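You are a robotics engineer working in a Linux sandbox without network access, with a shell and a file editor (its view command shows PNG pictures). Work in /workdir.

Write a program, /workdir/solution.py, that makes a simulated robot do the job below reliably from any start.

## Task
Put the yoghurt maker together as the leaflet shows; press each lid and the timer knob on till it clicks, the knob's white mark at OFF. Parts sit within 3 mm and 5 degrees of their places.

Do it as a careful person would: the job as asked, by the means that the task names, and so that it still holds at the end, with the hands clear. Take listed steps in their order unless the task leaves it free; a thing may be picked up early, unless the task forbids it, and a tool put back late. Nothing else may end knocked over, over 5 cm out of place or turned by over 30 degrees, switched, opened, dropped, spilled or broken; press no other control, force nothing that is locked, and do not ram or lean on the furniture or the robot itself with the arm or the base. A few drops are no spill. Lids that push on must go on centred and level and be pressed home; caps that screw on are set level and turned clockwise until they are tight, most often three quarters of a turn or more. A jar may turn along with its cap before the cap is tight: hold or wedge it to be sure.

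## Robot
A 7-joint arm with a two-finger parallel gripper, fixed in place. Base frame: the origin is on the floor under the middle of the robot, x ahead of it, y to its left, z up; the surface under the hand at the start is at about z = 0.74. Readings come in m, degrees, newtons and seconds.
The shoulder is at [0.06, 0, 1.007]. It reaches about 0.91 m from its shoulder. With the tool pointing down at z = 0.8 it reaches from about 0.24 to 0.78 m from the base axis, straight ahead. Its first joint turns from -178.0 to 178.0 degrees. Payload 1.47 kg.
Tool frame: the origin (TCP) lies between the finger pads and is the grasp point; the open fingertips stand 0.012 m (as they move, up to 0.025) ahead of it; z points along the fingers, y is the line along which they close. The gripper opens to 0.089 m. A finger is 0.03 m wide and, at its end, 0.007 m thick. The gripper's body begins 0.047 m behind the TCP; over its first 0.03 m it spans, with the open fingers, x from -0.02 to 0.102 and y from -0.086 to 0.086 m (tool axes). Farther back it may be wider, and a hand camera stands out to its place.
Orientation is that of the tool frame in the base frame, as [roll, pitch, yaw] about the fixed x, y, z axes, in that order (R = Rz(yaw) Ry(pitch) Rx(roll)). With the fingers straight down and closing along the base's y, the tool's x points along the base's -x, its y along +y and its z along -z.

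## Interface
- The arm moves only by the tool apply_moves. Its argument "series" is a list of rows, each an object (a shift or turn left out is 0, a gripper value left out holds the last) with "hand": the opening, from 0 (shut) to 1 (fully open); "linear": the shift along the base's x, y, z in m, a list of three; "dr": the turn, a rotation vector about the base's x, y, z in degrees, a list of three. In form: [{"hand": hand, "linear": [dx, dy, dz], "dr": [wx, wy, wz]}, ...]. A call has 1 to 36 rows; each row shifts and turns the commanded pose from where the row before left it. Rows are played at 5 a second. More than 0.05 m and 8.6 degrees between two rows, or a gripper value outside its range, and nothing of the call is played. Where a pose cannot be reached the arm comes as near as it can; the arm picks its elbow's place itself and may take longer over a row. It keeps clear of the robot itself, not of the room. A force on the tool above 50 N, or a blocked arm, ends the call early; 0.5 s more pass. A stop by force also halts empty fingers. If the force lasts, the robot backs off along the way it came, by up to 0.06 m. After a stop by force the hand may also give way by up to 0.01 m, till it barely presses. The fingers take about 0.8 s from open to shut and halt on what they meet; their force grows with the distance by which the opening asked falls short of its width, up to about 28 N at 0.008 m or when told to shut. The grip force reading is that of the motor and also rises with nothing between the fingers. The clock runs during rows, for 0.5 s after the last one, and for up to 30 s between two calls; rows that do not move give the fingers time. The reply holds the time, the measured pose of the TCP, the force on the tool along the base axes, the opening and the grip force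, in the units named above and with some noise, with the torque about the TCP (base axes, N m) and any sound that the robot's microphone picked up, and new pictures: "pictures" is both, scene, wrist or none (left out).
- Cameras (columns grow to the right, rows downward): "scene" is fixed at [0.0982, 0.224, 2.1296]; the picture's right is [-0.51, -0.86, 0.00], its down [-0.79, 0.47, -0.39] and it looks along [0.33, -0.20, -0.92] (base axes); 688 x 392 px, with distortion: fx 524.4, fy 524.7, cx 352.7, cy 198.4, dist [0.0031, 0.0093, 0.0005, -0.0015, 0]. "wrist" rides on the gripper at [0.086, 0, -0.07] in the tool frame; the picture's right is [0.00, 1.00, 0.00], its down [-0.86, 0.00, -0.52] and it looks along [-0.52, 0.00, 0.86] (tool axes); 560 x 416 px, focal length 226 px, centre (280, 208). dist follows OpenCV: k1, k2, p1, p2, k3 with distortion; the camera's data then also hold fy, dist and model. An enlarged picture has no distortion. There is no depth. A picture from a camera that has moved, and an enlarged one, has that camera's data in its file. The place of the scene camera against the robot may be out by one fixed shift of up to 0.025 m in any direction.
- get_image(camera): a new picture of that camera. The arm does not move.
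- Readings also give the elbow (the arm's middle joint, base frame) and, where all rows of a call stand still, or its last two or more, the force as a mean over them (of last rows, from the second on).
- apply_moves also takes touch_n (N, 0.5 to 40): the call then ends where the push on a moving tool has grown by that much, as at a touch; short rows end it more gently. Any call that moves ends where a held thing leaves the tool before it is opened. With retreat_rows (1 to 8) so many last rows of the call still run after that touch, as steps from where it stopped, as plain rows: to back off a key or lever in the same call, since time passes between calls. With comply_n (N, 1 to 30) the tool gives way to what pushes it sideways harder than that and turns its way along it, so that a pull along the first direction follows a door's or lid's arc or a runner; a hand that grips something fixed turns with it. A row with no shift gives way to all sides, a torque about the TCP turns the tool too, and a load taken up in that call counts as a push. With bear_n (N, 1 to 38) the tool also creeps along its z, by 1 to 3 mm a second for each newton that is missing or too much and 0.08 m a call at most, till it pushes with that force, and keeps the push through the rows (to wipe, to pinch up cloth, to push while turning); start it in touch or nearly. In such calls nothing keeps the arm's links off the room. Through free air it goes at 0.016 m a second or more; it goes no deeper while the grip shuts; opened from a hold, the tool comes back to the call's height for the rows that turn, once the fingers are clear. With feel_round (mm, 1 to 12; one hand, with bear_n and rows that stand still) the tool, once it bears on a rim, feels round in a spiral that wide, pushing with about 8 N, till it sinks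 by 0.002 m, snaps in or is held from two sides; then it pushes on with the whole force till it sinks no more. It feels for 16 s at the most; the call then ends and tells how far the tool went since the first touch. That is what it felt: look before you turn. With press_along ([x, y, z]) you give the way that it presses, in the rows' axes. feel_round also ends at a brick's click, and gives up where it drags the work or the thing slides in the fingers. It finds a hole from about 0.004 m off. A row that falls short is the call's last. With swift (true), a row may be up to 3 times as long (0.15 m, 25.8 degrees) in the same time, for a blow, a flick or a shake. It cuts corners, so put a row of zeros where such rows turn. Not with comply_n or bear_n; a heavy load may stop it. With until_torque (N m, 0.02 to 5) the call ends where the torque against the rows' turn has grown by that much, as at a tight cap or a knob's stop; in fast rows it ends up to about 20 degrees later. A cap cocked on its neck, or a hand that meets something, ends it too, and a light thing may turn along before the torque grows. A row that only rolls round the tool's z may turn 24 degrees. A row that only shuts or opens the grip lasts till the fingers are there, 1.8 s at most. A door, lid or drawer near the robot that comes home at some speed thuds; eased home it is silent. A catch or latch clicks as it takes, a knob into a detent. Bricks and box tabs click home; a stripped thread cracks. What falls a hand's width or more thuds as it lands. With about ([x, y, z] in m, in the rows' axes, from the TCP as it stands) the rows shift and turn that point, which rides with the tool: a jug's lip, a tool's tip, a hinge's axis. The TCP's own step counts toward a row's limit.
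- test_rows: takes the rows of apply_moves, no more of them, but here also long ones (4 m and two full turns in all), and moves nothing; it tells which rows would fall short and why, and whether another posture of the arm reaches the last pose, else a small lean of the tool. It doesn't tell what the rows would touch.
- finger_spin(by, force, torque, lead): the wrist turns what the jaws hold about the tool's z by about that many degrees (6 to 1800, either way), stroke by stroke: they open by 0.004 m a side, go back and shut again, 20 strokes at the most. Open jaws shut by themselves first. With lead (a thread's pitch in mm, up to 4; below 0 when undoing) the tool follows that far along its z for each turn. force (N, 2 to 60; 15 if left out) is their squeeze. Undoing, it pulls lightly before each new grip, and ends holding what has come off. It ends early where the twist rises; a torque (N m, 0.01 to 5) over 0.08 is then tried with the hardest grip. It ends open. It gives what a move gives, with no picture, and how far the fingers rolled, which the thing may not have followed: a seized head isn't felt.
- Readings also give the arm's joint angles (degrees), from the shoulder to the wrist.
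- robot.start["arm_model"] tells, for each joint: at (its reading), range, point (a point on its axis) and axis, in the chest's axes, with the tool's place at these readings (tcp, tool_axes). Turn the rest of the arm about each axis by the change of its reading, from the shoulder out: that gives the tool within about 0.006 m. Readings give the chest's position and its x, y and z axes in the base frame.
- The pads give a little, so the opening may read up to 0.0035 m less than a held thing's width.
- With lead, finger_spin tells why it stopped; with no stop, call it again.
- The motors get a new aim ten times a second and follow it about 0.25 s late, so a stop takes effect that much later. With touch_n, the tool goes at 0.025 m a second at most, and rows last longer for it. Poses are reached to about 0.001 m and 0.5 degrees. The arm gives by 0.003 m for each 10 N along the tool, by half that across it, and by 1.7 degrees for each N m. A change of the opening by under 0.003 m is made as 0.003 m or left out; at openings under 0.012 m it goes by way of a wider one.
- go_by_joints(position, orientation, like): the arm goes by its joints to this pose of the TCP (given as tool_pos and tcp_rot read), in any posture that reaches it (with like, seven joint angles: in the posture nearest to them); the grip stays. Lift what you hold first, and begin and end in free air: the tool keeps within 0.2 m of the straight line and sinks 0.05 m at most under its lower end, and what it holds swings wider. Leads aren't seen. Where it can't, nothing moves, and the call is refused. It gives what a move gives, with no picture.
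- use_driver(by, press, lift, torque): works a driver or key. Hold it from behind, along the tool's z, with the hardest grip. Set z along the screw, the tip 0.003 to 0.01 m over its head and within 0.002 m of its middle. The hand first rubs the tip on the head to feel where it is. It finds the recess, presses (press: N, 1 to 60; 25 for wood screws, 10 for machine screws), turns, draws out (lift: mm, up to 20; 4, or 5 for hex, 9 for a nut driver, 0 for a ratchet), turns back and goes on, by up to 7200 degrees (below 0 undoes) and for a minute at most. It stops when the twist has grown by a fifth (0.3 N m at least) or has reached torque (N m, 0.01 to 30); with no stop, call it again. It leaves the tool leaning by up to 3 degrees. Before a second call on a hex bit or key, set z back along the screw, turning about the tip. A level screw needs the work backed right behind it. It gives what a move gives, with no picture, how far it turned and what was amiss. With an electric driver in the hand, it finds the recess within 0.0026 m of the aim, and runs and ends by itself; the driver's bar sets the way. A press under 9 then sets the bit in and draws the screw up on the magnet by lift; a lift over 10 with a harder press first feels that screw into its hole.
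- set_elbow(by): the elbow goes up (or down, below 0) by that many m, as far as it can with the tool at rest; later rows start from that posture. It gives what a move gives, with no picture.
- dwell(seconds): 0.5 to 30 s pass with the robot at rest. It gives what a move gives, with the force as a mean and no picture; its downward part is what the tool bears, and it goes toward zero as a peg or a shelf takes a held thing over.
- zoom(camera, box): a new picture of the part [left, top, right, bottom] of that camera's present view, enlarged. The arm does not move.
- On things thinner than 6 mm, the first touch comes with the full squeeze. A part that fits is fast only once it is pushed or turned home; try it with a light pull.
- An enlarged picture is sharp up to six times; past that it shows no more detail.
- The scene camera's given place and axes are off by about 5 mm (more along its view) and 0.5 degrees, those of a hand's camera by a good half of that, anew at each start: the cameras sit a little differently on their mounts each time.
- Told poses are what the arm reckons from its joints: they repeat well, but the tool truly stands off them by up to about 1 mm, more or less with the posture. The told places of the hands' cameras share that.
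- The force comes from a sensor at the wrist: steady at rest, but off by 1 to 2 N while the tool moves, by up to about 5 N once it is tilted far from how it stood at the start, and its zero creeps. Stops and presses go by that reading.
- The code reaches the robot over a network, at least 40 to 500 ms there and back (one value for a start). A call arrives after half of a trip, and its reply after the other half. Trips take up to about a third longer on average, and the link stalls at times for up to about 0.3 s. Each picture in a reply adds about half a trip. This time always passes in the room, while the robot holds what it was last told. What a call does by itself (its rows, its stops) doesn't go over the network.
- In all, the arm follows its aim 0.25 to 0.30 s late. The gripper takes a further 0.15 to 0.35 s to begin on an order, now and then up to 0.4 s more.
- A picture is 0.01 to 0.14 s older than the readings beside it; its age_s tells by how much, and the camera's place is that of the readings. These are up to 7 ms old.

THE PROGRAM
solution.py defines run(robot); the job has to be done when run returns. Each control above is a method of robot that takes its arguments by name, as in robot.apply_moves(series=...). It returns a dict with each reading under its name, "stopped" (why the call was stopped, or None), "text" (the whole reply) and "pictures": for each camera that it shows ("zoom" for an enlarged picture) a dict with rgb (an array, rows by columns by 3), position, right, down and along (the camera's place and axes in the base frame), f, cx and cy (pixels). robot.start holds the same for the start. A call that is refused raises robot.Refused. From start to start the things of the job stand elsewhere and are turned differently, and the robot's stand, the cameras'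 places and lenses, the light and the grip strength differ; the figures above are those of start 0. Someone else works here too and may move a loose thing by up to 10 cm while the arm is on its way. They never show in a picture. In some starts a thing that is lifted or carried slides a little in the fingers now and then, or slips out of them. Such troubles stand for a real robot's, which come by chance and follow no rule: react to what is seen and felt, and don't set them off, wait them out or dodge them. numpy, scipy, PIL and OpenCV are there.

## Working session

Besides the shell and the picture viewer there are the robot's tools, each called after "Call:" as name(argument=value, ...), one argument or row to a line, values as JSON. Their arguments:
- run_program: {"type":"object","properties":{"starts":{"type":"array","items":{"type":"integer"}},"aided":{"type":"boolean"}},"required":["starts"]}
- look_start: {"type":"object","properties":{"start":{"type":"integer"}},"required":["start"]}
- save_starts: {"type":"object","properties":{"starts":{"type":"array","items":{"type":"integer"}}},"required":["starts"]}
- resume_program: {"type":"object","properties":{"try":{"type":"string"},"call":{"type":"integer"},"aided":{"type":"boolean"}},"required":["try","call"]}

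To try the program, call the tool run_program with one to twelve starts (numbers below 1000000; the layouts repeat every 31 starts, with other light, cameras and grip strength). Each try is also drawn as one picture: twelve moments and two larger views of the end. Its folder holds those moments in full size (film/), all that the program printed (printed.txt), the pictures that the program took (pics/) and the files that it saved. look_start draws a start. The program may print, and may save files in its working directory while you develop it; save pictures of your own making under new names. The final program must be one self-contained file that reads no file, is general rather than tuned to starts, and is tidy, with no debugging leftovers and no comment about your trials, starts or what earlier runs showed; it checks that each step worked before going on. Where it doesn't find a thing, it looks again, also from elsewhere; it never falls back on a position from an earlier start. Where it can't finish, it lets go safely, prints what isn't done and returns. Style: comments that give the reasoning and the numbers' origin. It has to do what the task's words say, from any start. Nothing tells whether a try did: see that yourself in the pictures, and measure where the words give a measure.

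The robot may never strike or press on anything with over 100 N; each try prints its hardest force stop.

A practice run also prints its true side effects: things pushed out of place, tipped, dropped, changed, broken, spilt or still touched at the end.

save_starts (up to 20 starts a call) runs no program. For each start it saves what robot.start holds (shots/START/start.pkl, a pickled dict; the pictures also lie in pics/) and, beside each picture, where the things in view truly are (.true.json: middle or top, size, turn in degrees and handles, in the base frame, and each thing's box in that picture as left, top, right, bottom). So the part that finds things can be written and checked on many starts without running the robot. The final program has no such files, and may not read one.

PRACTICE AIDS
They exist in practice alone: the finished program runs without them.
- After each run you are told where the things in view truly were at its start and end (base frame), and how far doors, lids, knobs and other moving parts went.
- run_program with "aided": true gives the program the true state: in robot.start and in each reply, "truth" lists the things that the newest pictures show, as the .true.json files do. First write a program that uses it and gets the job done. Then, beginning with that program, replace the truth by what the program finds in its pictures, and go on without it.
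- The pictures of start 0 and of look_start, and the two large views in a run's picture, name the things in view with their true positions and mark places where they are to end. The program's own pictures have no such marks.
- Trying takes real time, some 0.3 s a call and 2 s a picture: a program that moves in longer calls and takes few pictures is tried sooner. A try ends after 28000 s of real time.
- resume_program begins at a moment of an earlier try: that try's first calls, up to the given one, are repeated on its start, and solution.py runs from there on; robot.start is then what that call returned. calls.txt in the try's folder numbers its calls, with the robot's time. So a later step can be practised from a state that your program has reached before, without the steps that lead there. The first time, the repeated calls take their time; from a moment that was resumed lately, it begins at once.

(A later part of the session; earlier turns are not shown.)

```bash
cd /workdir && cat src/c_arm.py
```

```text
# ------------------------------------------------------------------ the arm

MAX_TWIST = 160.0       # the last joint ends at 175 degrees


def twist_of(pose):
    """The hand's turn away from "camera outward", where the last joint reads 0."""
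    return wrap(yaw_of(pose) - bearing(pose[:3, 3]))


def tilt_of(pose):
    return np.degrees(np.arcsin(pose[2, 0]))


def untwisted(pose, tilt):
    return make_pose(pose[:3, 3], hand_axes(bearing(pose[:3, 3]), tilt))


class Arm:
    """The robot's controls, with absolute poses and the latest readings."""

    def __init__(self, robot):
        self.robot = robot
        self.opening = FULL_GAP
        self.clicks = 0         # how many snaps and clicks have been heard
        self._note(robot.start)
        # The reach, from the arm's own model: the shoulder, the two links at
        # full stretch, and the wrist's place behind and beside the TCP.
        model = robot.start["arm_model"]
        shoulder, elbow, wrist = np.array(model["point"])[[1, 3, 5]]
        self.shoulder = shoulder + robot.start["chest position"]
        self.stretch = np.linalg.norm(elbow - shoulder) + np.linalg.norm(wrist - elbow)
        lever = np.array(model["tool_axes"]) @ (np.array(model["tcp"]) - wrist)
        self.wrist_behind, self.wrist_beside = lever[2], np.hypot(lever[0], lever[1])

    def _note(self, reply):
        axes = Rotation.from_euler("xyz", reply["tcp_rot"], degrees=True).as_matrix()
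        self.pose = make_pose(reply["tool_pos"], axes)
        self.gap = reply["finger_gap"]
        self.force = np.array(reply["wrist_force"])
        self.joints = reply["joint angles"]
        self.stopped = reply["stopped"]
        self.clicks += any(sound in str(reply.get("heard")) for sound in ("snap", "click"))

    def _call(self, control, **arguments):
        try:
            return getattr(self.robot, control)(**arguments)
        except self.robot.Refused as why:
            raise Trouble(f"{control} was refused: {why}") from why

    def wrist(self, pose):
        behind = pose[:3, 3] - self.wrist_behind * pose[:3, 2]
        across = (behind - self.shoulder) * [1, 1, 0]
        across -= (across @ pose[:3, 2]) * pose[:3, 2]
        return behind - self.wrist_beside * across / np.linalg.norm(across)

    def spare_reach(self, pose):
        """How far the arm is from its full stretch, where it stalls."""
        return self.stretch - np.linalg.norm(self.wrist(pose) - self.shoulder)

    def spare_fold(self, pose):
        """The same toward the shoulder: a tilted hand folds the elbow and the wrist to their ends sooner."""
        return np.linalg.norm(self.wrist(pose)[:2] - SHOULDER) - 0.17 - 2 * MM * max(tilt_of(pose), 0)

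    def is_wound_up(self):
        """Near full stretch or a straight wrist, the arm's two rolling joints drift toward their ends."""
        return max(abs(self.joints[2]), abs(self.joints[4])) > 65

    def within_reach(self, pose, spare=15 * MM):
        """The pose, drawn in toward the shoulder as far as need be."""
        for _ in range(250):    # by half the way at the most
            if self.spare_reach(pose) >= spare:
                break
            pose = shifted(pose, (self.shoulder - pose[:3, 3]) * [0.003, 0.003, 0])
        return pose

    def play(self, steps, **stops):
        """Plays (shift, turn) rows; tells whether they all ran."""
        rows = [{"hand": float(np.clip(self.opening / FULL_GAP, 0, 1)),
                 "linear": [float(v) for v in shift], "dr": [float(v) for v in swing]}
                for shift, swing in steps]
        for first in range(0, len(rows), 36):
            self._note(self._call("apply_moves", series=rows[first:first + 36], **stops))
            if "left the tool" in str(self.stopped):
                raise Trouble("the part slipped out of the fingers")
            if self.stopped:
                return False
        return True

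    def rest(self, rows=2, **stops):
        return self.play([(np.zeros(3), np.zeros(3))] * rows, **stops)

    def grip(self, opening):
        self.opening = opening
        self.rest(1)

    def shift(self, shift, step=0.02, **stops):
        count = int(np.linalg.norm(shift) / step) + 1
        return self.play([(np.asarray(shift) / count, np.zeros(3))] * count, **stops)

    def follow(self, poses):
        return self.play([((b - a)[:3, 3], turn_between(b, a)) for a, b in zip(poses, poses[1:])])

    def go(self, goal, step=0.04):
        """A straight move; the hand turns the way round that its last joint allows."""
        start = self.pose
        sweep = (bearing(goal[:3, 3]) + twist_of(goal)) - (bearing(start[:3, 3]) + twist_of(start))
        if abs(wrap(sweep)) < 15:
            sweep = wrap(sweep)
        way = goal[:3, 3] - start[:3, 3]
        tip_over = turn_between(turn(-UP * sweep) @ goal[:3, :3], start)
        count = int(max(np.linalg.norm(way) / step, np.hypot(sweep, np.linalg.norm(tip_over)) / 7)) + 1
        # Half steps at both ends ease what is carried into and out of the move.
        shares = np.array([0.5] + [1.0] * (count - 1) + [0.5]) / count if count > 1 else np.ones(1)
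        spare = min(self.spare_reach(start), self.spare_reach(goal), 15 * MM) - MM
        poses = [self.within_reach(make_pose(start[:3, 3] + way * s,
                                             turn(UP * sweep * s) @ turn(tip_over * s) @ start[:3, :3]), spare)
                 for s in np.append(0, shares.cumsum())]
        if not self.follow(poses) or np.linalg.norm(self.pose[:3, 3] - goal[:3, 3]) > 5 * MM:
            raise Trouble(f"a move ended early ({self.stopped or 'out of reach'})")

    def nudge(self, now, goal):
        """The small move from a pose that the camera's data give, which are the finer ones."""
        way, swing = goal[:3, 3] - now[:3, 3], turn_between(goal, now)
        count = int(max(np.linalg.norm(way) / 0.01, np.linalg.norm(swing) / 4)) + 1
        self.play([(way / count, swing / count)] * count)

    def rise(self, height, step=0.03):
        """Up to that height of the TCP, coming inward if the reach requires it."""
        way = height - self.pose[2, 3]
        if way > 2 * MM:
            spare = min(self.spare_reach(self.pose), 5 * MM) - MM
            self.follow([self.within_reach(shifted(self.pose, UP * z), spare)
                         for z in np.linspace(0, way, int(way / step) + 2)])

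    def unfold(self, goal):
        """Goes there by the joints, into the plain elbow-up posture.

        Where the robot finds no such way, it goes by way of an untwisted hand,
        which can also tilt by a straight move, in the arm's own plane.
        """
        def by_joints(pose):
            angles = Rotation.from_matrix(pose[:3, :3]).as_euler("xyz", degrees=True)
            like = [bearing(pose[:3, 3]), 15, 0, 105, 0, 60 - tilt_of(pose), -twist_of(pose)]
            with suppress(self.robot.Refused):
                self._note(self.robot.go_by_joints(position=pose[:3, 3].tolist(), orientation=angles.tolist(),
                                                   like=[float(v) for v in like]))
                return True
            return False

        if by_joints(goal):
            return
        if self.joints[5] < 0:      # a wrist that is bent back has to untwist before it straightens
            self.go(untwisted(self.pose, tilt_of(self.pose)))
        for pose in (self.within_reach(untwisted(goal, 20)), goal):
            if not by_joints(pose):
                self.go(pose)

    def photo(self):
        return self._call("get_image", camera="wrist")["pictures"]["wrist"]

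    def zoom(self, box):
        return self._call("zoom", camera="wrist", box=[int(round(v)) for v in box])["pictures"]["zoom"]
```

```bash
cd /workdir && sed -n 1,340p src/e_job.py
```

```text
# ------------------------------------------------------------------ the job

# Where the survey looks from: (x, y, height over the table, twist, tilt).
SURVEYS = ([(0.47, -0.32, 0.38, 0, 22), (0.50, 0.0, 0.38, 0, 22), (0.47, 0.32, 0.38, 0, 22)],
           [(0.50, -0.42, 0.33, -70, 10), (0.40, -0.15, 0.36, 0, 12), (0.62, 0.0, 0.33, 0, 20),
            (0.40, 0.15, 0.36, 0, 12), (0.50, 0.42, 0.33, 70, 10)])
# Per part, in mm over its seat: where it pauses for the last look (clear of what
# it could catch on), and how far short of the seat a touch still means "in".
ENTRY = {RACK: (25, 8), JAR: (32, 10), LID: (18, 4), DOME: (20, 4), KNOB: (20, 4)}
# Lids and jars have no room for a steep hand; the knob goes on beside the dome.
STEEPEST = {RACK: 60, JAR: 20, LID: 20, DOME: 60, KNOB: 40}
PRESS_LIMIT = 46.0      # push fits take up to 45 N; the robot stops at 50
MOST_ROUNDS = 20        # moves and retries for one part; turning one over takes three


class Job:
    def __init__(self, robot):
        self.arm = Arm(robot)
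        self.lens = robot.start["pictures"]["wrist"]
        self.rng = np.random.default_rng(0)
        self.mount = np.zeros(6)
        self.table = TABLE_GUESS
        self.table_colour = None
        self.base = None
        self.base_lost = True   # it must be measured anew
        self.rack = None        # its measured pose in the base's frame
        self.leaflet = None
        self.top_view = None
        self.loose = []         # (kind, pose) of what is not in place, the next to be handled first
        self.fitted = []        # (kind, pose in the base's frame) of what is in place
        self.holding = None     # the kind of part in the fingers,
        self.width = None       # its width between them,
        self.held = None        # its pose in the tool's frame,
        self.seen_held = None   # and that pose as the last free fit gave it
        self.failures = 0       # since the last part went in
        self.undone = []

    def count(self, kind):
        return sum(other is kind for other, _ in self.fitted)

    def parts(self, *without):
        return ([(kind, pose) for kind, pose in self.loose if not any(pose is other for other in without)]
                + [(kind, self.base @ pose) for kind, pose in self.fitted])

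    def room(self, *without):
        return Room(self.arm, self.table, self.base, self.leaflet, self.parts(*without))

    def safe_height(self):
        return self.room().safe_height

    def place_of(self, kind):
        """Where the next part of this kind belongs, in the base's frame; far holes come first."""
        if kind is RACK:
            return upright(UP * BOWL_FLOOR)
        if kind is DOME:
            return upright(UP * DOME_LEDGE)
        if kind is KNOB:
            return upright([SPINDLE[0], 0, KNOB_SEAT], OFF_BEARING)
        hole = hole_middles(self.rack)[(2, 3, 1, 4, 0)[self.count(kind)]]
        return upright(hole + UP * LID_SEAT * (kind is LID))

    # -------------------------------------------------------------- taking pictures

    def wide_view(self):
        return Picture(self.arm.photo(), self.mount, self.arm.gap, self.table_colour)

    def close_view(self, point, radius):
        """An enlarged picture round a point; the camera is sharp up to six times."""
        size, focal = np.array(self.lens["rgb"].shape[1::-1]), self.lens["f"]
        seen = CAMERA_AXES @ (carry(np.linalg.inv(self.arm.pose), point) - CAMERA_PLACE - self.mount[:3])
        half = size / 2 * np.clip(focal * radius / seen[2] / (size[1] / 2), 1 / 6, 1)
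        middle = np.clip([self.lens["cx"], self.lens["cy"]] + focal * seen[:2] / seen[2], half, size - half)
        data = self.arm.zoom(np.concatenate([middle - half, middle + half]))
        return Picture(data, self.mount, self.arm.gap, self.table_colour)

    def view_of(self, kind, pose, margin):
        """A picture filled by what is fitted of a part; pixels under 0.2 mm gain nothing."""
        size = np.linalg.norm(skin(kind)[0] - kind.middle, axis=1).max()
        return self.close_view(carry(pose, kind.middle), max(1.25 * size + margin, 42 * MM))

    def views_round(self, point, radius):
        """Three enlarged pictures of a point: from its one side, from beyond it, from its other side."""
        outward, room, pictures = turn(UP * bearing(point))[:, 0], self.room(), []
        self.arm.opening = FULL_GAP
        for roll, least in ((-25, 15), (0, -5), (25, 15)):
            for tilt in range(least, 61, 5):
                pose = aimed_at(point, turn(outward * roll) @ hand_axes(bearing(point), tilt), 0.3)
                pose[2, 3] = max(pose[2, 3], room.safe_height + 50 * MM)
                near = self.arm.within_reach(pose)
                if apart(near, pose) < 20 * MM and room.hand_clearance(near, FULL_GAP) > 20 * MM:
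                    break
            self.travel(near)
            pictures.append(self.close_view(point, radius))
        return pictures

    # -------------------------------------------------------------- finding things

    def calibrate(self, base, pictures):
        """Finds the camera's mount, the base and the table's height in one fit.

        Turning the hand shows the mount's sideways error, tilting it the error
        along the fingers, and the survey's wide steps its roll. Later on the
        parts hide much of the rim, so then only the base's place is fitted.
        """
        # How far off the survey may be; then the table's height, and the task's figures for the mount.
        first = self.base is None
        spread = [10 * MM, 10 * MM, 5 * MM * first, 3] + [3 * MM * first] * 3 + [0.4 * first] * 3
        self.base_lost = True
        rim, views = carry(base, [0.025, 0, RIM_EDGE]), list(pictures)
        for twist, tilt in ((125, -5), (55, 22), (-55, -5), (-125, 5)):
            self.arm.go(self.arm.within_reach(aimed_at(rim, hand_axes(bearing(rim) + twist, tilt), 0.27)))
            views += [self.close_view(rim, 0.15), self.close_view(carry(base, SPINDLE), 0.05)]
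        base, mount, support, words = fit_base(views, base, self.mount, spread)
        note("calibrate", base[:3, 3] / MM, yaw_of(base), mount[:3] / MM, mount[3:], support, words)
        if support > 0.3 and words >= 12:     # of some 40 in these pictures
            self.base, self.mount, self.table, self.base_lost = base, mount, base[2, 3], False
        for picture in pictures:
            picture.remount(self.mount)

    def survey(self, kind):
        """Looks for the base and all loose parts.

        Each second failure changes where it looks from and which part comes
        first, and makes it take fainter signs of the kind that is wanted.
        """
        attempt = self.failures // 2
        poses = [make_pose([x, y, self.table + height], hand_axes(bearing(np.array([x, y])) + twist, tilt))
                 for x, y, height, twist, tilt in SURVEYS[attempt % len(SURVEYS)]]
        if self.arm.pose[1, 3] > 0:
            poses.reverse()
        self.arm.rise(self.table + 0.34)
        self.arm.unfold(poses[0])
        self.arm.opening = FULL_GAP
        pictures = []
        for pose in poses:
            self.arm.go(pose)
            pictures.append(self.wide_view())
        if self.base is None:
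            self.table_colour = np.median([p.table_colour for p in pictures], axis=0)
        base = TopView(pictures, self.table).find_base(self.base)      # good to 4 mm
        if base is not None and (self.base_lost or apart(base, self.base) > 8 * MM):
            self.calibrate(base, pictures)
        if self.base_lost:
            raise Trouble("the base was not found")
        self.top_view = TopView(pictures, self.table)
        self.leaflet = self.top_view.find_leaflet(self.base)
        self.loose = []
        for other in KINDS:
            parts = self.top_view.find(other, other.count - self.count(other), self.base,
                                       0.15 if attempt and other is kind else 0.3)
            parts.sort(key=lambda pose: np.linalg.norm(pose[:2, 3] - SHOULDER))
            self.loose += [(other, parts[(k + attempt) % len(parts)]) for k in range(len(parts))]
        note("survey", [k.name for k, _ in self.loose])
        # What has fallen on or into the base doesn't show in the view from above, and is in the way.
        if sum(other is kind for other, _ in self.parts()) < kind.count or attempt % 2:
            stray = self.look_round(kind, carry(self.base, [0.02, 0, 0.06]), 0.16)
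            if stray is not None:
                self.loose.insert(0, (kind, stray))

    def look_round(self, kind, point, reach, part=None):
        """Seeks a part in any attitude near a point. All others of its kind are masked."""
        pictures = self.views_round(point, reach + kind.radius * (kind is not DOME))
        for other, pose in self.parts(part):
            for picture in pictures if other is kind else ():
                picture.hide(kind, pose)
        low, high = point - reach, point + reach
        low[2], high[2] = self.table + 5 * MM, np.clip(high[2] - self.table, 0.12, 0.18) + self.table
        return find_fallen(pictures, kind, low, high, self.table)

    def locate(self, kind, guess, reach, least=0.45):
        """The exact pose of a part that rests on the table near the guess, and the picture of it.

        `least` is the share of its outline that must be seen; a neighbour may hide half.
        """
        picture = self.view_of(kind, guess, reach)
        turns = kind is RACK or 45 < lean_of(guess) < 135
        pose, support = fit_outline([picture], kind, guess, [reach, reach, 0, 0, 0, 5 * turns], reach=reach)
        note("locate", kind.name, (pose - guess)[:3, 3] / MM, support)
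        keep(picture, kind, guess, pose)
        if support < least:
            raise Trouble(f"the {kind.name} is not where it was seen")
        return pose, picture

    def examine(self, kind, part):
        """Brings a loose part's pose up to date: at a glance if it is as expected, else from all round."""
        def marked(pose, picture):
            if kind is KNOB and lean_of(pose) < 45:
                pose = read_mark(picture, pose)
            if pose is None or right_way(picture, kind, pose) < 0:
                raise Trouble(f"the {kind.name}'s top is not seen")
            return pose

        middle = carry(part, kind.middle)
        if on_table(kind, part, self.table):
            above = upright([middle[0], middle[1], self.safe_height()])
            for tilt in range(0, 61, 5):
                hover = grip_pose(kind, above, 0, tilt)
                if self.arm.spare_reach(hover) > 12 * MM:
                    break
            self.arm.opening = FULL_GAP
            self.travel(self.arm.within_reach(hover))
            with suppress(Trouble):
                part[:] = marked(*self.locate(kind, part, 15 * MM, least=0.8))
                return
        pose = self.look_round(kind, middle, 50 * MM, part)
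        if pose is None:
            raise Trouble(f"the {kind.name} is not where it was seen")
        part[:] = marked(*self.locate(kind, pose, 4 * MM)) if kind is KNOB and self.stands(kind, pose) else pose

    def stands(self, kind, part):
        return lean_of(part) < 45 and on_table(kind, part, self.table)

    def fit_held(self, picture):
        """Between flat pads a part can only slide along them and swing about the line between them."""
        spread = [2 * MM, 0.3 * MM, 3 * MM, 0, 5, 3 * (self.holding is RACK)]
        pose, support = fit_outline([picture], self.holding, picture.tool @ self.seen_held,
                                    spread, picture.tool[:3, :3])
        keep(picture, self.holding, picture.tool @ self.seen_held, pose)
        return np.linalg.inv(picture.tool) @ pose, support

    def check_hold(self):
        """Follows the held part if it has moved in the fingers; returns the tool's pose."""
        kind = self.holding
        if self.arm.gap < self.width - 5 * MM:
            raise Trouble(f"the {kind.name} has left the fingers")
        picture = self.view_of(kind, self.arm.pose @ self.held, 8 * MM)
        seen, support = self.fit_held(picture)
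        change = seen @ np.linalg.inv(self.seen_held)
        shift = np.linalg.norm(carry(seen, UP * kind.tips) - carry(self.seen_held, UP * kind.tips))
        note("hold", kind.name, shift / MM, turn_between(seen, self.seen_held), support, self.arm.gap / MM)
        # Less than this is the fit's own scatter.
        if support > 0.8 and (shift > MM or np.linalg.norm(turn_between(change, np.eye(3))) > 3):
            note("MOVED IN HAND", (seen - self.seen_held)[:3, 3] / MM)
            self.held, self.seen_held = change @ self.held, seen
        if kind is KNOB and self.held[2, 2] < -0.7:     # sliding across the pads rolls it
            marked = read_mark(picture, picture.tool @ self.held)
            if marked is not None:
                note("mark", turn_between(np.linalg.inv(picture.tool) @ marked, self.held))
                self.held = np.linalg.inv(picture.tool) @ marked
        audit(kind, picture.tool, self.held)
        return picture.tool

    def sight_base(self):
        """Measures the base, and the rack in it, from where the hand is; returns the tool's pose.

        The arm's reckoning differs by a millimetre between postures, and the rack
        has as much play, so this is done just before each part goes in.
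        """
        picture = self.close_view(carry(self.base, [0.015, 0, RIM_EDGE]), 0.135)
        if self.holding in (RACK, LID):
            picture.hide(self.holding, picture.tool @ self.held)
        for kind, pose in self.fitted:
            if kind is LID:
                picture.hide(kind, self.base @ pose)
        if self.holding is RACK and len(outline(picture, None, self.base)[0]) < 30:
            return picture.tool
        base, support = fit_outline([picture], None, self.base, [4 * MM, 4 * MM, 1 * MM, 0, 0, 0])
        note("base", (base - self.base)[:3, 3] / MM, support)
        keep(picture, None, self.base, base)
        if support < 0.5:
            self.base_lost = True
            raise Trouble("the base is not where it was seen")
        self.base = base
        if self.holding not in (RACK, DOME):
            guess = base @ self.rack
            rack, support = fit_outline([picture], RACK, guess, [2 * MM, 2 * MM, 0.5 * MM, 0, 0, 2], reach=3 * MM)
            note("rack", (rack - guess)[:3, 3] / MM, wrap(yaw_of(rack) - yaw_of(guess)), support)
            if support < 0.5:
                raise Trouble("the rack is not where it was set")
            self.rack = np.linalg.inv(base) @ rack
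        return picture.tool

    def sight_dial(self):
        """The same for the knob, from the words printed round the spindle; low down, the hand hides most."""
        picture = self.close_view(carry(self.base, SPINDLE), 0.05)
        picture.hide(KNOB, picture.tool @ self.held)
        base, _, _, words = fit_base([picture], self.base, self.mount,
                                     [4 * MM, 4 * MM, 0.3 * MM, 1] + [0] * 6, 6 * MM)
        note("dial", (carry(base, SPINDLE) - carry(self.base, SPINDLE)) / MM, yaw_of(base) - yaw_of(self.base), words)
        if words >= 2:
            self.base = base
        elif (picture.tool @ self.held)[2, 3] > self.table + 0.1:
            self.base_lost = True
            raise Trouble("the dial is not where it was seen")
        return picture.tool

    # -------------------------------------------------------------- handling

    def travel(self, goal):
        """To a pose above the parts. Far out, the hand moves only radially, to miss the leaflet.

        A straight move that changes the tilt by much would wind the wrist up, so
        that goes by the joints; the tool may then sink by 50 mm and starts higher.
        """
        def pulled_in(pose, lift=0.0):
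            way = np.append(pose[:2, 3] - SHOULDER, 0)
            pose = shifted(pose, way * min(0, 0.62 / np.linalg.norm(way) - 1) + UP * lift)
            return self.arm.within_reach(pose)

        start = self.arm.pose
        if self.arm.is_wound_up() or abs(goal[2, 0] - start[2, 0]) > 0.6:
            self.arm.shift((pulled_in(start, 60 * MM) - start)[:3, 3], 0.03)
            self.arm.unfold(pulled_in(goal, 60 * MM))
        elif apart(start, goal) > 0.1:
            for far in (start, goal):
                if apart(far, pulled_in(far)) > 0.08:
                    self.arm.go(pulled_in(far))
        self.arm.go(goal)

    def lower(self, distance, step=5 * MM, force=5, way=UP):
        """Down till a touch; tells whether the way was free. The force's noise is 1 to 2 N."""
        return self.arm.shift(-way * distance, step, touch_n=force)

    def take(self, kind, part, hand, width):
        """Picks a part up. One that stands is measured again on the way down, in case it has been moved."""
        grip, heights = np.linalg.inv(part) @ hand, hull_of(kind, part)[:, 2]
        lift = self.safe_height() - heights.min()
        over = heights.max() + 12 * MM - carry(hand, hand_points(width))[:, 2].min()
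        way = (UP - hand[2, 1] * hand[:3, 1]) / (1 - hand[2, 1] ** 2)     # upward along the pads
        stands, pose = self.stands(kind, part), part
        self.arm.opening = width + OPEN_TO_TAKE
        self.travel(shifted(hand, way * over + UP * (lift - over)))
        if not self.lower(lift - over):
            raise Trouble("the hand met something on its way down")
        if stands:
            pose, picture = self.locate(kind, pose, 8 * MM)
            self.arm.nudge(picture.tool, shifted(pose @ grip, UP * over))
        if not self.lower(over, way=way):
            if self.arm.pose[2, 3] > hand[2, 3] + 4 * MM:
                raise Trouble(f"the fingers met something at the {kind.name}")
            self.arm.shift(UP * 2 * MM)
        self.arm.grip(width - 10 * MM)          # the full force comes at 8 mm
        if not -4 * MM < self.arm.gap - width < 2 * MM:
            raise Trouble(f"the fingers did not close on the {kind.name}")
        if stands:      # with the table's height known, this look is more exact than any in the air
            pose, picture = self.locate(kind, pose, 4 * MM)
            grip = np.linalg.inv(pose) @ picture.tool
        self.holding, self.width = kind, width
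        self.held = self.seen_held = np.linalg.inv(grip)
        if stands:
```

```bash
cd /workdir && sed -n 340,660p src/e_job.py
```

```text
        if stands:
            self.seen_held = self.fit_held(picture)[0]
        note("held", (self.held - np.linalg.inv(hand) @ part)[:3, 3] / MM, self.arm.gap / MM)
        self.loose = [(other, p) for other, p in self.loose if p is not part]
        if not self.arm.shift(UP * lift, 0.02):
            raise Trouble(f"lifting the {kind.name} failed ({self.arm.stopped})")
        self.check_hold()

    def hand_for(self, goal, height=0.0):
        return shifted(goal @ np.linalg.inv(self.held), UP * height)

    def land(self, goal):
        """Lowers the held part till it touches; returns how far above the goal that was.

        The last stretch is slow, because a hard landing springs the arm outward.
        """
        def height():
            return (self.arm.pose @ self.held - goal)[2, 3]

        if height() < 4 * MM or self.lower(height() - 3 * MM, 2 * MM, 4):
            self.lower(8 * MM, 0.7 * MM, 3)
        return height()

    def push(self, force, steps, done):
        """Bears down with up to that force, in small steps, till `done()`; returns the way pushed.

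        The arm bends outward under load and would drag the work along, so each
        step also yields to the sideways force. It gives by 0.3 mm for each newton.
        """
        zero, pushed = self.arm.force, np.zeros(3)
        for _ in range(steps):
            step = ((self.arm.force - zero - UP * force) * 0.3 * MM).clip(-2 * MM, 2 * MM)
            if done() or not self.arm.shift(step, 1.2 * MM):
                break
            pushed += step
        return pushed

    def let_go(self):
        self.holding = None
        self.arm.grip(self.width + OPEN_TO_LEAVE)

    def set_down(self):
        """Puts the held part on a bare stretch of the table, upright if the grip allows."""
        kind, lift = self.holding, self.safe_height() - self.table
        goal = plan_putting(kind, self.held, self.width, self.room(), self.top_view.margin, self.rng)
        if goal is None:
            raise Trouble(f"there is no place to put the {kind.name} down")
        note("PUT", kind.name, goal[:2, 3], lean_of(goal), 180 - lean_of(self.hand_for(goal)), twist_of(self.hand_for(goal)))
        self.travel(self.hand_for(goal, lift))
        self.arm.nudge(self.check_hold(), self.hand_for(goal, lift))
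        if not self.lower(lift - 25 * MM) or self.land(goal) > 10 * MM:
            self.loose.append((kind, goal))     # till the next survey, that spot counts as taken
            raise Trouble(f"the {kind.name} met something before it reached the table")
        note("put", (self.arm.pose @ self.held - goal)[:3, 3] / MM, self.arm.force)
        self.let_go()
        self.loose.insert(0, (kind, settled(kind, goal, self.table)))
        self.arm.shift(UP * lift, 0.02)

    def ease_on(self, goal):
        """The knob has hardly any play, but the spindle's 2 mm chamfer guides it under a light push.

        Returns how far above the goal it ends. At 18 N it would slide in the fingers.
        """
        level = self.arm.pose[2, 3] - 2.5 * MM
        pushed = self.push(8, 12, lambda: self.arm.pose[2, 3] < level)
        note("eased", pushed / MM, (self.arm.pose @ self.held - goal)[:3, 3] / MM, self.arm.force)
        if self.arm.pose[2, 3] < level:
            return self.land(goal)
        self.arm.shift(-pushed, 4 * MM)
        return np.inf

    def set_in(self, spin):
        """Lowers the held part into its place, turned by `spin`, and lets go."""
        kind = self.holding
        entry, tolerance = np.array(ENTRY[kind]) * MM
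        sight = self.sight_dial if kind is KNOB else self.sight_base

        def goal():
            return self.base @ self.place_of(kind) @ spin

        lift = self.safe_height() - goal()[2, 3]
        self.travel(self.hand_for(goal(), lift))
        tool = self.check_hold()
        self.arm.nudge(tool if kind is RACK else sight(), self.hand_for(goal(), lift))   # a rack hides the rim
        if not self.lower(lift - entry):
            raise Trouble(f"the {kind.name} met something on its way down")
        tool = self.check_hold()
        self.arm.nudge(tool if kind is DOME else sight(), self.hand_for(goal(), entry))  # so does a low dome
        middle = self.arm.pose[:3, 3]
        # The fits have about 1 mm of play; if it catches on the edge, try round about.
        for offset in np.vstack([np.zeros(3), 1.3 * MM * circle(4), 2.6 * MM * circle(7)]):
            if offset.any():
                self.arm.shift(UP * 4 * MM)
                self.arm.shift((middle + offset - self.arm.pose[:3, 3]) * [1, 1, 0])
            short = self.land(goal())
            note("touch", offset / MM, (self.arm.pose @ self.held - goal())[:3, 3] / MM, self.arm.force)
            if kind is KNOB and short > tolerance:
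                short = self.ease_on(goal())
            if short < -4 * MM:
                raise Trouble(f"the {kind.name} found nothing to rest on")
            if short < tolerance:
                break
        else:
            raise Trouble(f"the {kind.name} won't go in")
        self.let_go()

    def mark_error(self, goal):
        """How far the mark of the knob on the spindle is turned from OFF."""
        picture = self.view_of(KNOB, goal, 5 * MM)
        knob, _ = fit_outline([picture], KNOB, goal, [2 * MM, 2 * MM, MM, 0, 0, 0], reach=3 * MM)
        knob = read_mark(picture, knob)
        if knob is None:
            raise Trouble("the knob is not seen on the spindle")
        note("mark error", wrap(yaw_of(knob) - yaw_of(goal)), _, (knob - goal)[:3, 3] / MM)
        return wrap(yaw_of(knob) - yaw_of(goal))

    def align_mark(self, goal):
        """The knob can roll a little between the pads. Till it is pressed on, it turns freely on the spindle.

        Beside the dome the hand has little room to turn, so it works in short strokes.
        """
        for _ in range(4):
            error = self.mark_error(goal)
            if abs(error) < 1.5:
                return
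            start = self.arm.pose
            end = goal @ upright(np.zeros(3), np.clip(-error, -10, 10)) @ np.linalg.inv(goal) @ start
            self.arm.grip(KNOB.width - 10 * MM)
            self.arm.nudge(start, end)
            self.arm.grip(KNOB.width + OPEN_TO_LEAVE)
            self.arm.nudge(end, start)
        if abs(self.mark_error(goal)) > 3:      # the press may add 2 of the 5 degrees allowed
            raise Trouble("the knob's mark is not yet at OFF")

    def return_to_knob(self):
        """Tells whether the knob is on the spindle already; if so, the open fingers go down round it."""
        goal = self.base @ self.place_of(KNOB)
        lift = self.safe_height() - goal[2, 3]
        plan = plan_fitting(KNOB, goal, goal, self.room(*(pose for _, pose in self.loose)), STEEPEST[KNOB])
        if plan is None:
            return False
        above = shifted(plan[0], UP * lift)
        self.arm.opening = KNOB.width + OPEN_TO_TAKE
        self.travel(above)
        try:        # one that stands beside the spindle is 17 mm off at least
            knob, picture = self.locate(KNOB, goal, 8 * MM, least=0.6)
        except Trouble:
            return False
        offset = (knob - goal)[:3, 3]
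        self.base, self.loose = shifted(self.base, offset), []
        self.arm.nudge(picture.tool, shifted(above, offset))
        if not self.lower(lift):
            raise Trouble("the fingers met something at the knob")
        return True

    def press_home(self, kind, pose):
        """Presses till it clicks; with the shut fingertips, since a held part would slide in the fingers first.

        Flat fingertips would turn the loose knob as the arm bends, so they lean
        both ways and meet its middle with one corner, 14 and 4 mm off their own.
        """
        top, yaw, room = carry(pose, UP * kind.height), yaw_of(self.arm.pose), self.room()
        lean = 8 * (kind is KNOB)

        def pressing(tilt, roll):
            axes = hand_axes(yaw, tilt) @ turn([roll, 0, 0])
            corner = np.append(-np.sign(axes[2, :2].round(6)) * [14 * MM, 4 * MM], fingertip(0))
            return make_pose(top - axes @ corner, axes)

        for tilt in range(lean, STEEPEST[kind] + 1, 4):
            hand = max(pressing(tilt, lean), pressing(tilt, -lean), key=lambda hand: room.hand_clearance(hand, 0))
            above = shifted(hand, UP * 15 * MM)
            if self.arm.spare_reach(above) > 6 * MM and room.hand_clearance(hand, 0) > 2 * MM:
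                break
        self.arm.rise(above[2, 3] + 3 * MM, 0.015)
        self.arm.grip(0.0)
        self.arm.go(above)
        clicks = self.arm.clicks
        self.lower(12 * MM, 2 * MM)
        note("tips", tilt, (self.arm.pose - hand)[:3, 3] / MM, room.hand_clearance(hand, 0) / MM)
        pushed = self.push(PRESS_LIMIT, 26, lambda: self.arm.clicks > clicks)
        note("press", (self.arm.pose - hand)[:3, 3] / MM, self.arm.force, self.arm.clicks - clicks)
        self.arm.shift(-pushed, 4 * MM)
        return self.arm.clicks > clicks

    def free_hand(self):
        """Backs away upward, and puts whatever is still held on the table."""
        self.arm.rest()
        if self.holding and self.arm.gap > self.width - 5 * MM:
            foot = hull_of(self.holding, self.arm.pose @ self.held)[:, 2].min()
            self.arm.rise(self.arm.pose[2, 3] + self.safe_height() - foot, 0.02)
            self.check_hold()
            self.set_down()
            return
        self.holding = None
        if self.arm.gap > self.arm.opening + 2 * MM:    # something else is between the fingers
            self.arm.grip(self.arm.gap + OPEN_TO_LEAVE)
        if self.base is not None:
            self.arm.rise(self.safe_height() + 30 * MM, 0.02)

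    # -------------------------------------------------------------- the steps

    def move_aside(self, kind, part):
        """Takes an awkward or fallen part to where it is easier to take; tells whether it could be gripped."""
        plan = plan_lifting(kind, part, self.room(part), self.rng, self.failures)
        if plan:
            note("ASIDE", kind.name, part[:3, 3], lean_of(part), "tilt", 180 - lean_of(plan[0]), "twist", twist_of(plan[0]), plan[1])
            self.take(kind, part, *plan)
            self.set_down()
        return plan is not None

    def make_way(self, kind, part):
        """Moves a part that can't go straight into its place, or else a neighbour that keeps the hand from it."""
        if self.move_aside(kind, part):
            return
        neighbours = sorted(((other, pose) for other, pose in self.loose if pose is not part),
                            key=lambda neighbour: apart(neighbour[1], part) - neighbour[0].radius)[:3]
        for group in [[neighbour] for neighbour in neighbours] + [neighbours]:
            if plan_lifting(kind, part, self.room(part, *(pose for _, pose in group)), self.rng, self.failures):
                for other, pose in group:
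                    self.examine(other, pose)
                    if self.move_aside(other, pose):
                        return
        raise Trouble(f"the hand can't get at the {kind.name}")

    def check_rack(self):
        """Every later step relies on it, and it alone has nothing that guides its turn."""
        self.rack = self.place_of(RACK)
        self.sight_base()
        if abs(yaw_of(self.rack)) > 3:
            raise Trouble("the rack is turned off its place")

    def bring(self, kind):
        """Sets the next loose part of this kind in its place; False if it made only a move that leads to that."""
        part = next((pose for other, pose in self.loose if other is kind), None)
        if part is None:
            raise Trouble(f"no {kind.name} was found")
        self.examine(kind, part)
        goal = self.base @ self.place_of(kind)
        miss = np.linalg.norm(carry(part, kind.middle) - carry(goal, kind.middle))
        if kind in (JAR, LID, DOME) and miss < 4 * MM and lean_of(part) < 10:
            note("ADOPTED")
            # It has slipped into its place by itself, and is round, so its turn doesn't matter.
            self.loose = [(other, pose) for other, pose in self.loose if pose is not part]
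            return True
        plan = self.stands(kind, part) and plan_fitting(kind, part, goal, self.room(part), STEEPEST[kind])
        if not plan:
            self.make_way(kind, part)
            return False
        note("PLAN", kind.name, part[:2, 3], 180 - lean_of(plan[0]), twist_of(plan[0]))
        self.take(kind, part, plan[0], kind.width)
        self.set_in(plan[1])
        return True

    def advance(self, kind):
        """Fits the next part of this kind, or does one move that leads to that."""
        # A setback may have left the knob on the spindle, where the survey can't tell it from the bowl's shade.
        in_place = kind is KNOB and self.failures > 0 and self.return_to_knob()
        if not in_place and not self.bring(kind):
            return
        goal = self.base @ self.place_of(kind)
        if kind is KNOB:
            self.align_mark(goal)
        if kind in (LID, KNOB) and not (self.press_home(kind, goal) or self.press_home(kind, goal)):
            if self.failures < 4:
                raise Trouble(f"the {kind.name} has not clicked")
            self.undone.append(f"a {kind.name} is on but has not clicked")
        self.arm.rise(max(self.safe_height(), goal[2, 3] + kind.height + 18 * MM) + 30 * MM, 0.02)
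        if kind is RACK:
            self.check_rack()
        self.fitted.append((kind, self.place_of(kind)))
        self.failures = 0

    def fit_all(self, kind):
        """One step of the leaflet; tells whether it is done. After any trouble all is looked at anew."""
        fresh, rounds = False, 0
        while self.count(kind) < kind.count and rounds < MOST_ROUNDS:
            before = self.count(kind)
            try:
                if not fresh:
                    self.free_hand()
                    self.survey(kind)
                fresh = True
                self.advance(kind)
            except SETBACKS as why:
                print(f"Looking again: {why}.")
                fresh, self.failures = False, self.failures + 1
            rounds = 0 if self.count(kind) > before else rounds + 1
        return self.count(kind) == kind.count

    def check_mark(self):
        """The last look. The knob is not turned any more, since that would set the timer."""
        with suppress(*SETBACKS):
            self.arm.grip(FULL_GAP)
            if abs(self.mark_error(self.base @ self.place_of(KNOB))) < 5:
                return
        self.undone.append("the knob's mark is not seen at OFF")

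    def withdraw(self):
        """Leaves the hand empty and well clear of everything."""
        for _ in range(3):
            with suppress(*SETBACKS):
                self.free_hand()
        with suppress(Trouble):
            if self.holding:    # no place was found for it, so it goes down where it is
                self.lower(self.arm.pose[2, 3] - self.table)
                self.let_go()
            self.arm.rise(self.table + 0.3)


def run(robot):
    job = Job(robot)
    if all(job.fit_all(kind) for kind in KINDS):
        job.check_mark()
    job.withdraw()
    job.undone += [f"{kind.count - job.count(kind)} x {kind.name} not in place"
                   for kind in KINDS if job.count(kind) < kind.count]
    print("Not done: " + "; ".join(job.undone) + "." if job.undone else "The yoghurt maker is put together.")
```

```bash
cd /workdir && ls runs/030_start49 && grep -v "^ *$" runs/030_start49/out.txt | cut -c1-170 | sed -n 1,140p
```

```text
cal.pkl
calls.txt
film
film.png
keep.pkl
log.txt
out.txt
pics
printed.txt
rec.pkl
solution.py
[21] calibrate [703.17 -22.08 739.61] 178.92 [ 2.21 -0.91  0.17] [-0.03 -0.31 -0.01] 0.94 38
[21] survey ['rack', 'jar', 'jar', 'jar', 'jar', 'jar', 'lid', 'lid', 'lid', 'lid', 'lid', 'dome', 'knob']
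[24] locate rack [ 1.71 -0.9   0.  ] 1.0
[24] PLAN rack [ 0.74 -0.26] 10.0 0.0
[27] locate rack [-0.06 -0.02  0.  ] 0.97
[31] locate rack [0.23 0.44 0.  ] 0.95
[31] held [-0.05 -0.01 -0.17] 16.0
[33] hold rack 0.21 [-0.   -0.04 -0.13] 0.95 16.0
[36] hold rack 0.15 [-0.   -0.13 -0.14] 0.95 16.0
[39] hold rack 0.07 [-0.    0.07 -0.06] 0.95 16.0
[40] base [-0.17  0.13 -0.02] 1.0
[43] touch [0. 0. 0.] [ 0.39 -0.19  0.05] [0.3 0.1 0.5]
[46] base [-0.05 -0.08  0.13] 0.95
[46] rack [ 0.39 -0.08  0.02] 0.37 0.98
[55] survey ['jar', 'jar', 'jar', 'jar', 'jar', 'lid', 'lid', 'lid', 'lid', 'lid', 'dome', 'knob']
[57] locate jar [-2.94  0.43 -0.  ] 0.93
[57] PLAN jar [ 0.41 -0.04] 5.0 0.0
[60] locate jar [ 0.12 -0.   -0.  ] 0.96
[64] locate jar [ 0.2   0.44 -0.  ] 0.94
[64] held [0.33 0.12 0.14] 54.0
[66] hold jar 0.09 [ 0.   -0.18  0.  ] 0.95 54.0
[68] hold jar 1.46 [-0.   -2.72 -0.  ] 0.66 54.0
[69] base [-0.4   0.25 -0.  ] 0.95
[69] rack [ 0.52 -0.61 -0.01] -0.04 0.96
[72] hold jar 1.04 [-0.   -2.11 -0.  ] 0.82 54.0
[72] MOVED IN HAND [-0.48 -0.05 -0.64]
[73] base [ 0.29 -0.04 -0.13] 1.0
[73] rack [-0.1   0.04 -0.04] 0.09 0.94
[76] touch [0. 0. 0.] [-0.15 -0.22  1.39] [0.1 0.1 0.4]
[80] locate jar [ 0.85 -1.63 -0.  ] 0.95
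[80] PLAN jar [ 0.43 -0.25] 5.0 -5.0
[83] locate jar [-0.27  0.11 -0.  ] 0.93
[87] locate jar [ 0.05 -0.07 -0.  ] 0.84
[87] held [ 0.08 -0.25  0.32] 53.6
[89] hold jar 0.56 [ 0.   -0.13 -0.  ] 0.88 53.6
[91] hold jar 1.36 [-0.   -2.08 -0.  ] 0.71 53.6
[92] base [-0.41 -0.41 -0.08] 0.95
[92] rack [0.36 1.01 0.11] -0.24 0.93
[95] hold jar 1.15 [-0.   -1.44 -0.  ] 0.81 53.6
[95] MOVED IN HAND [ 0.1   0.07 -0.57]
[96] base [ 0.02 -0.11  0.18] 1.0
[96] rack [-0.01  0.06 -0.16] -0.06 0.9
[99] touch [0. 0. 0.] [ 0.09 -0.26  0.71] [ 0.5 -0.2  0.7]
[103] locate jar [-0.64  0.53 -0.  ] 0.89
[103] PLAN jar [ 0.42 -0.34] 0.0 0.0
[106] locate jar [-0.18  0.15  0.  ] 0.89
[110] locate jar [ 0.64  0.23 -0.  ] 0.8
[110] held [ 0.52 -0.31 -0.5 ] 54.0
[112] hold jar 0.59 [-0.    1.22  0.  ] 0.91 54.0
[114] hold jar 0.26 [-0.   -0.02  0.  ] 0.7 54.0
[115] base [ 0.53 -0.05 -0.17] 0.93
[115] rack [-0.42 -0.38  0.08] 0.2 1.0
[118] hold jar 0.33 [-0.   -0.66 -0.  ] 0.8 54.0
[119] base [-0.27  0.23  0.3 ] 0.89
[119] rack [ 0.02  0.05 -0.03] 0.02 0.99
[122] touch [0. 0. 0.] [ 0.37 -0.03 -0.12] [ 0.4 -0.2  0.3]
[126] locate jar [ 1.32 -1.23 -0.  ] 0.94
[126] PLAN jar [ 0.6  -0.43] 5.0 0.0
[129] locate jar [ 0.26 -0.03 -0.  ] 0.89
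[133] locate jar [-0.12 -0.27 -0.  ] 0.83
[133] held [-0.21  0.04 -0.37] 53.2
[135] hold jar 0.16 [-0.   -0.49 -0.  ] 0.94 53.2
[137] hold jar 0.22 [-0.    0.01 -0.  ] 0.69 53.2
[138] base [ 0.15  0.07 -0.35] 0.93
[138] rack [-0.1  -0.58 -0.13] -0.02 0.98
[141] hold jar 1.22 [ 0.   -1.97  0.  ] 0.86 53.2
[141] MOVED IN HAND [-0.2   0.01 -0.67]
[142] base [-0.1   0.32  0.37] 0.86
[142] rack [ 0.09 -0.17 -0.02] -0.05 0.99
[145] touch [0. 0. 0.] [ 0.29 -0.27  1.5 ] [ 0.6 -0.5 -0.1]
[150] locate jar [ 8.53 -6.01 -0.  ] 0.8
[150] ASIDE jar [ 0.74 -0.51  0.74] 0.0 tilt 40.0 twist -3.19 0.05
[153] locate jar [ 0.89  4.06 -0.  ] 0.24
Looking again: the jar is not where it was seen.
[163] survey ['lid', 'lid', 'lid', 'lid', 'lid', 'dome', 'knob']
[169] solid jar [842.27   1.74 917.02] 60.25 0.0
Looking again: no jar was found.
[182] survey ['jar', 'lid', 'lid', 'lid', 'lid', 'lid', 'dome', 'knob']
[188] solid jar [842.24  -0.51 892.23] 78.62 0.0
[192] locate jar [10.59 -0.46  0.  ] 0.89
Looking again: the hand can't get at the jar.
[205] survey ['jar', 'lid', 'lid', 'lid', 'lid', 'lid', 'dome', 'knob']
[211] solid jar [840.76 -36.4  904.76] 37.84 0.0
[215] locate jar [ 8.71 -0.32 -0.  ] 0.96
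Looking again: the hand can't get at the jar.
[224] survey ['lid', 'lid', 'lid', 'lid', 'lid', 'dome', 'knob']
[230] solid jar [840.71   1.48 918.94] 75.81 0.0
Looking again: no jar was found.
[239] survey ['lid', 'lid', 'lid', 'lid', 'lid', 'dome', 'knob']
[245] solid jar [839.43 -20.11 894.19] 146.39 0.0
Looking again: no jar was found.
[258] survey ['jar', 'lid', 'lid', 'lid', 'lid', 'lid', 'dome', 'knob']
[264] solid jar [842.54   7.65 891.63] 116.23 0.0
[268] locate jar [11.49 -0.38 -0.  ] 0.91
Looking again: the hand can't get at the jar.
[281] survey ['jar', 'lid', 'lid', 'lid', 'lid', 'lid', 'dome', 'knob']
[287] solid jar [842.77  22.53 909.38] 169.8 0.0
[291] locate jar [11.18 -1.2  -0.  ] 0.9
Looking again: the hand can't get at the jar.
[300] survey ['lid', 'lid', 'lid', 'lid', 'lid', 'dome', 'knob']
[306] solid jar [838.4    2.17 919.14] 60.04 0.0
Looking again: no jar was found.
[315] survey ['lid', 'lid', 'lid', 'lid', 'lid', 'dome', 'knob']
[321] solid jar [842.56   5.35 892.13] 112.12 0.0
Looking again: no jar was found.
[334] survey ['jar', 'lid', 'lid', 'lid', 'lid', 'lid', 'dome', 'knob']
[340] solid jar [842.29   3.52 891.71] 63.43 0.0
[344] locate jar [10.34 -1.42  0.  ] 0.89
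Looking again: the hand can't get at the jar.
[357] survey ['jar', 'lid', 'lid', 'lid', 'lid', 'lid', 'dome', 'knob']
[363] solid jar [842.28  40.97 905.  ] 42.81 0.0
[367] locate jar [10.5  -1.49  0.  ] 0.94
Looking again: the hand can't get at the jar.
[376] survey ['lid', 'lid', 'lid', 'lid', 'lid', 'dome', 'knob']
[382] solid jar [842.4   40.46 906.01] 32.1 0.0
Looking again: no jar was found.
[391] survey ['jar', 'lid', 'lid', 'lid', 'lid', 'lid', 'dome', 'knob']
[394] locate jar [5.05 8.21 0.  ] 0.13
[402] solid jar [ 904.49 -180.23  785.27] 6.22 -0.11
Looking again: the jar is not where it was seen.
[415] survey ['jar', 'lid', 'lid', 'lid', 'lid', 'lid', 'dome', 'knob']
[421] solid jar [836.16  -5.07 918.61] 132.23 0.0
[425] locate jar [10.37 -1.24  0.  ] 0.89
Looking again: the hand can't get at the jar.
[438] survey ['jar', 'lid', 'lid', 'lid', 'lid', 'lid', 'dome', 'knob']
[444] solid jar [833.77   0.49 915.78] 34.45 0.0
[448] locate jar [11.51 -0.87  0.  ] 0.89
Looking again: the hand can't get at the jar.
[457] survey ['jar', 'lid', 'lid', 'lid', 'lid', 'lid', 'dome', 'knob']
[460] locate jar [ 6.   -1.93  0.  ] 0.22
[468] solid jar [929.29  -1.86 809.79] 163.6 -0.01
Looking again: the jar is not where it was seen.
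[477] survey ['lid', 'lid', 'lid', 'lid', 'lid', 'dome', 'knob']
[483] solid jar [842.57  10.64 902.86] 41.68 0.0
Looking again: no jar was found.
[496] survey ['jar', 'lid', 'lid', 'lid', 'lid', 'lid', 'dome', 'knob']
[502] solid jar [840.38 -43.19 918.52] 39.71 0.0
[506] locate jar [ 9.99 -0.27  0.  ] 0.89
Looking again: the hand can't get at the jar.
[519] survey ['jar', 'lid', 'lid', 'lid', 'lid', 'lid', 'dome', 'knob']
```

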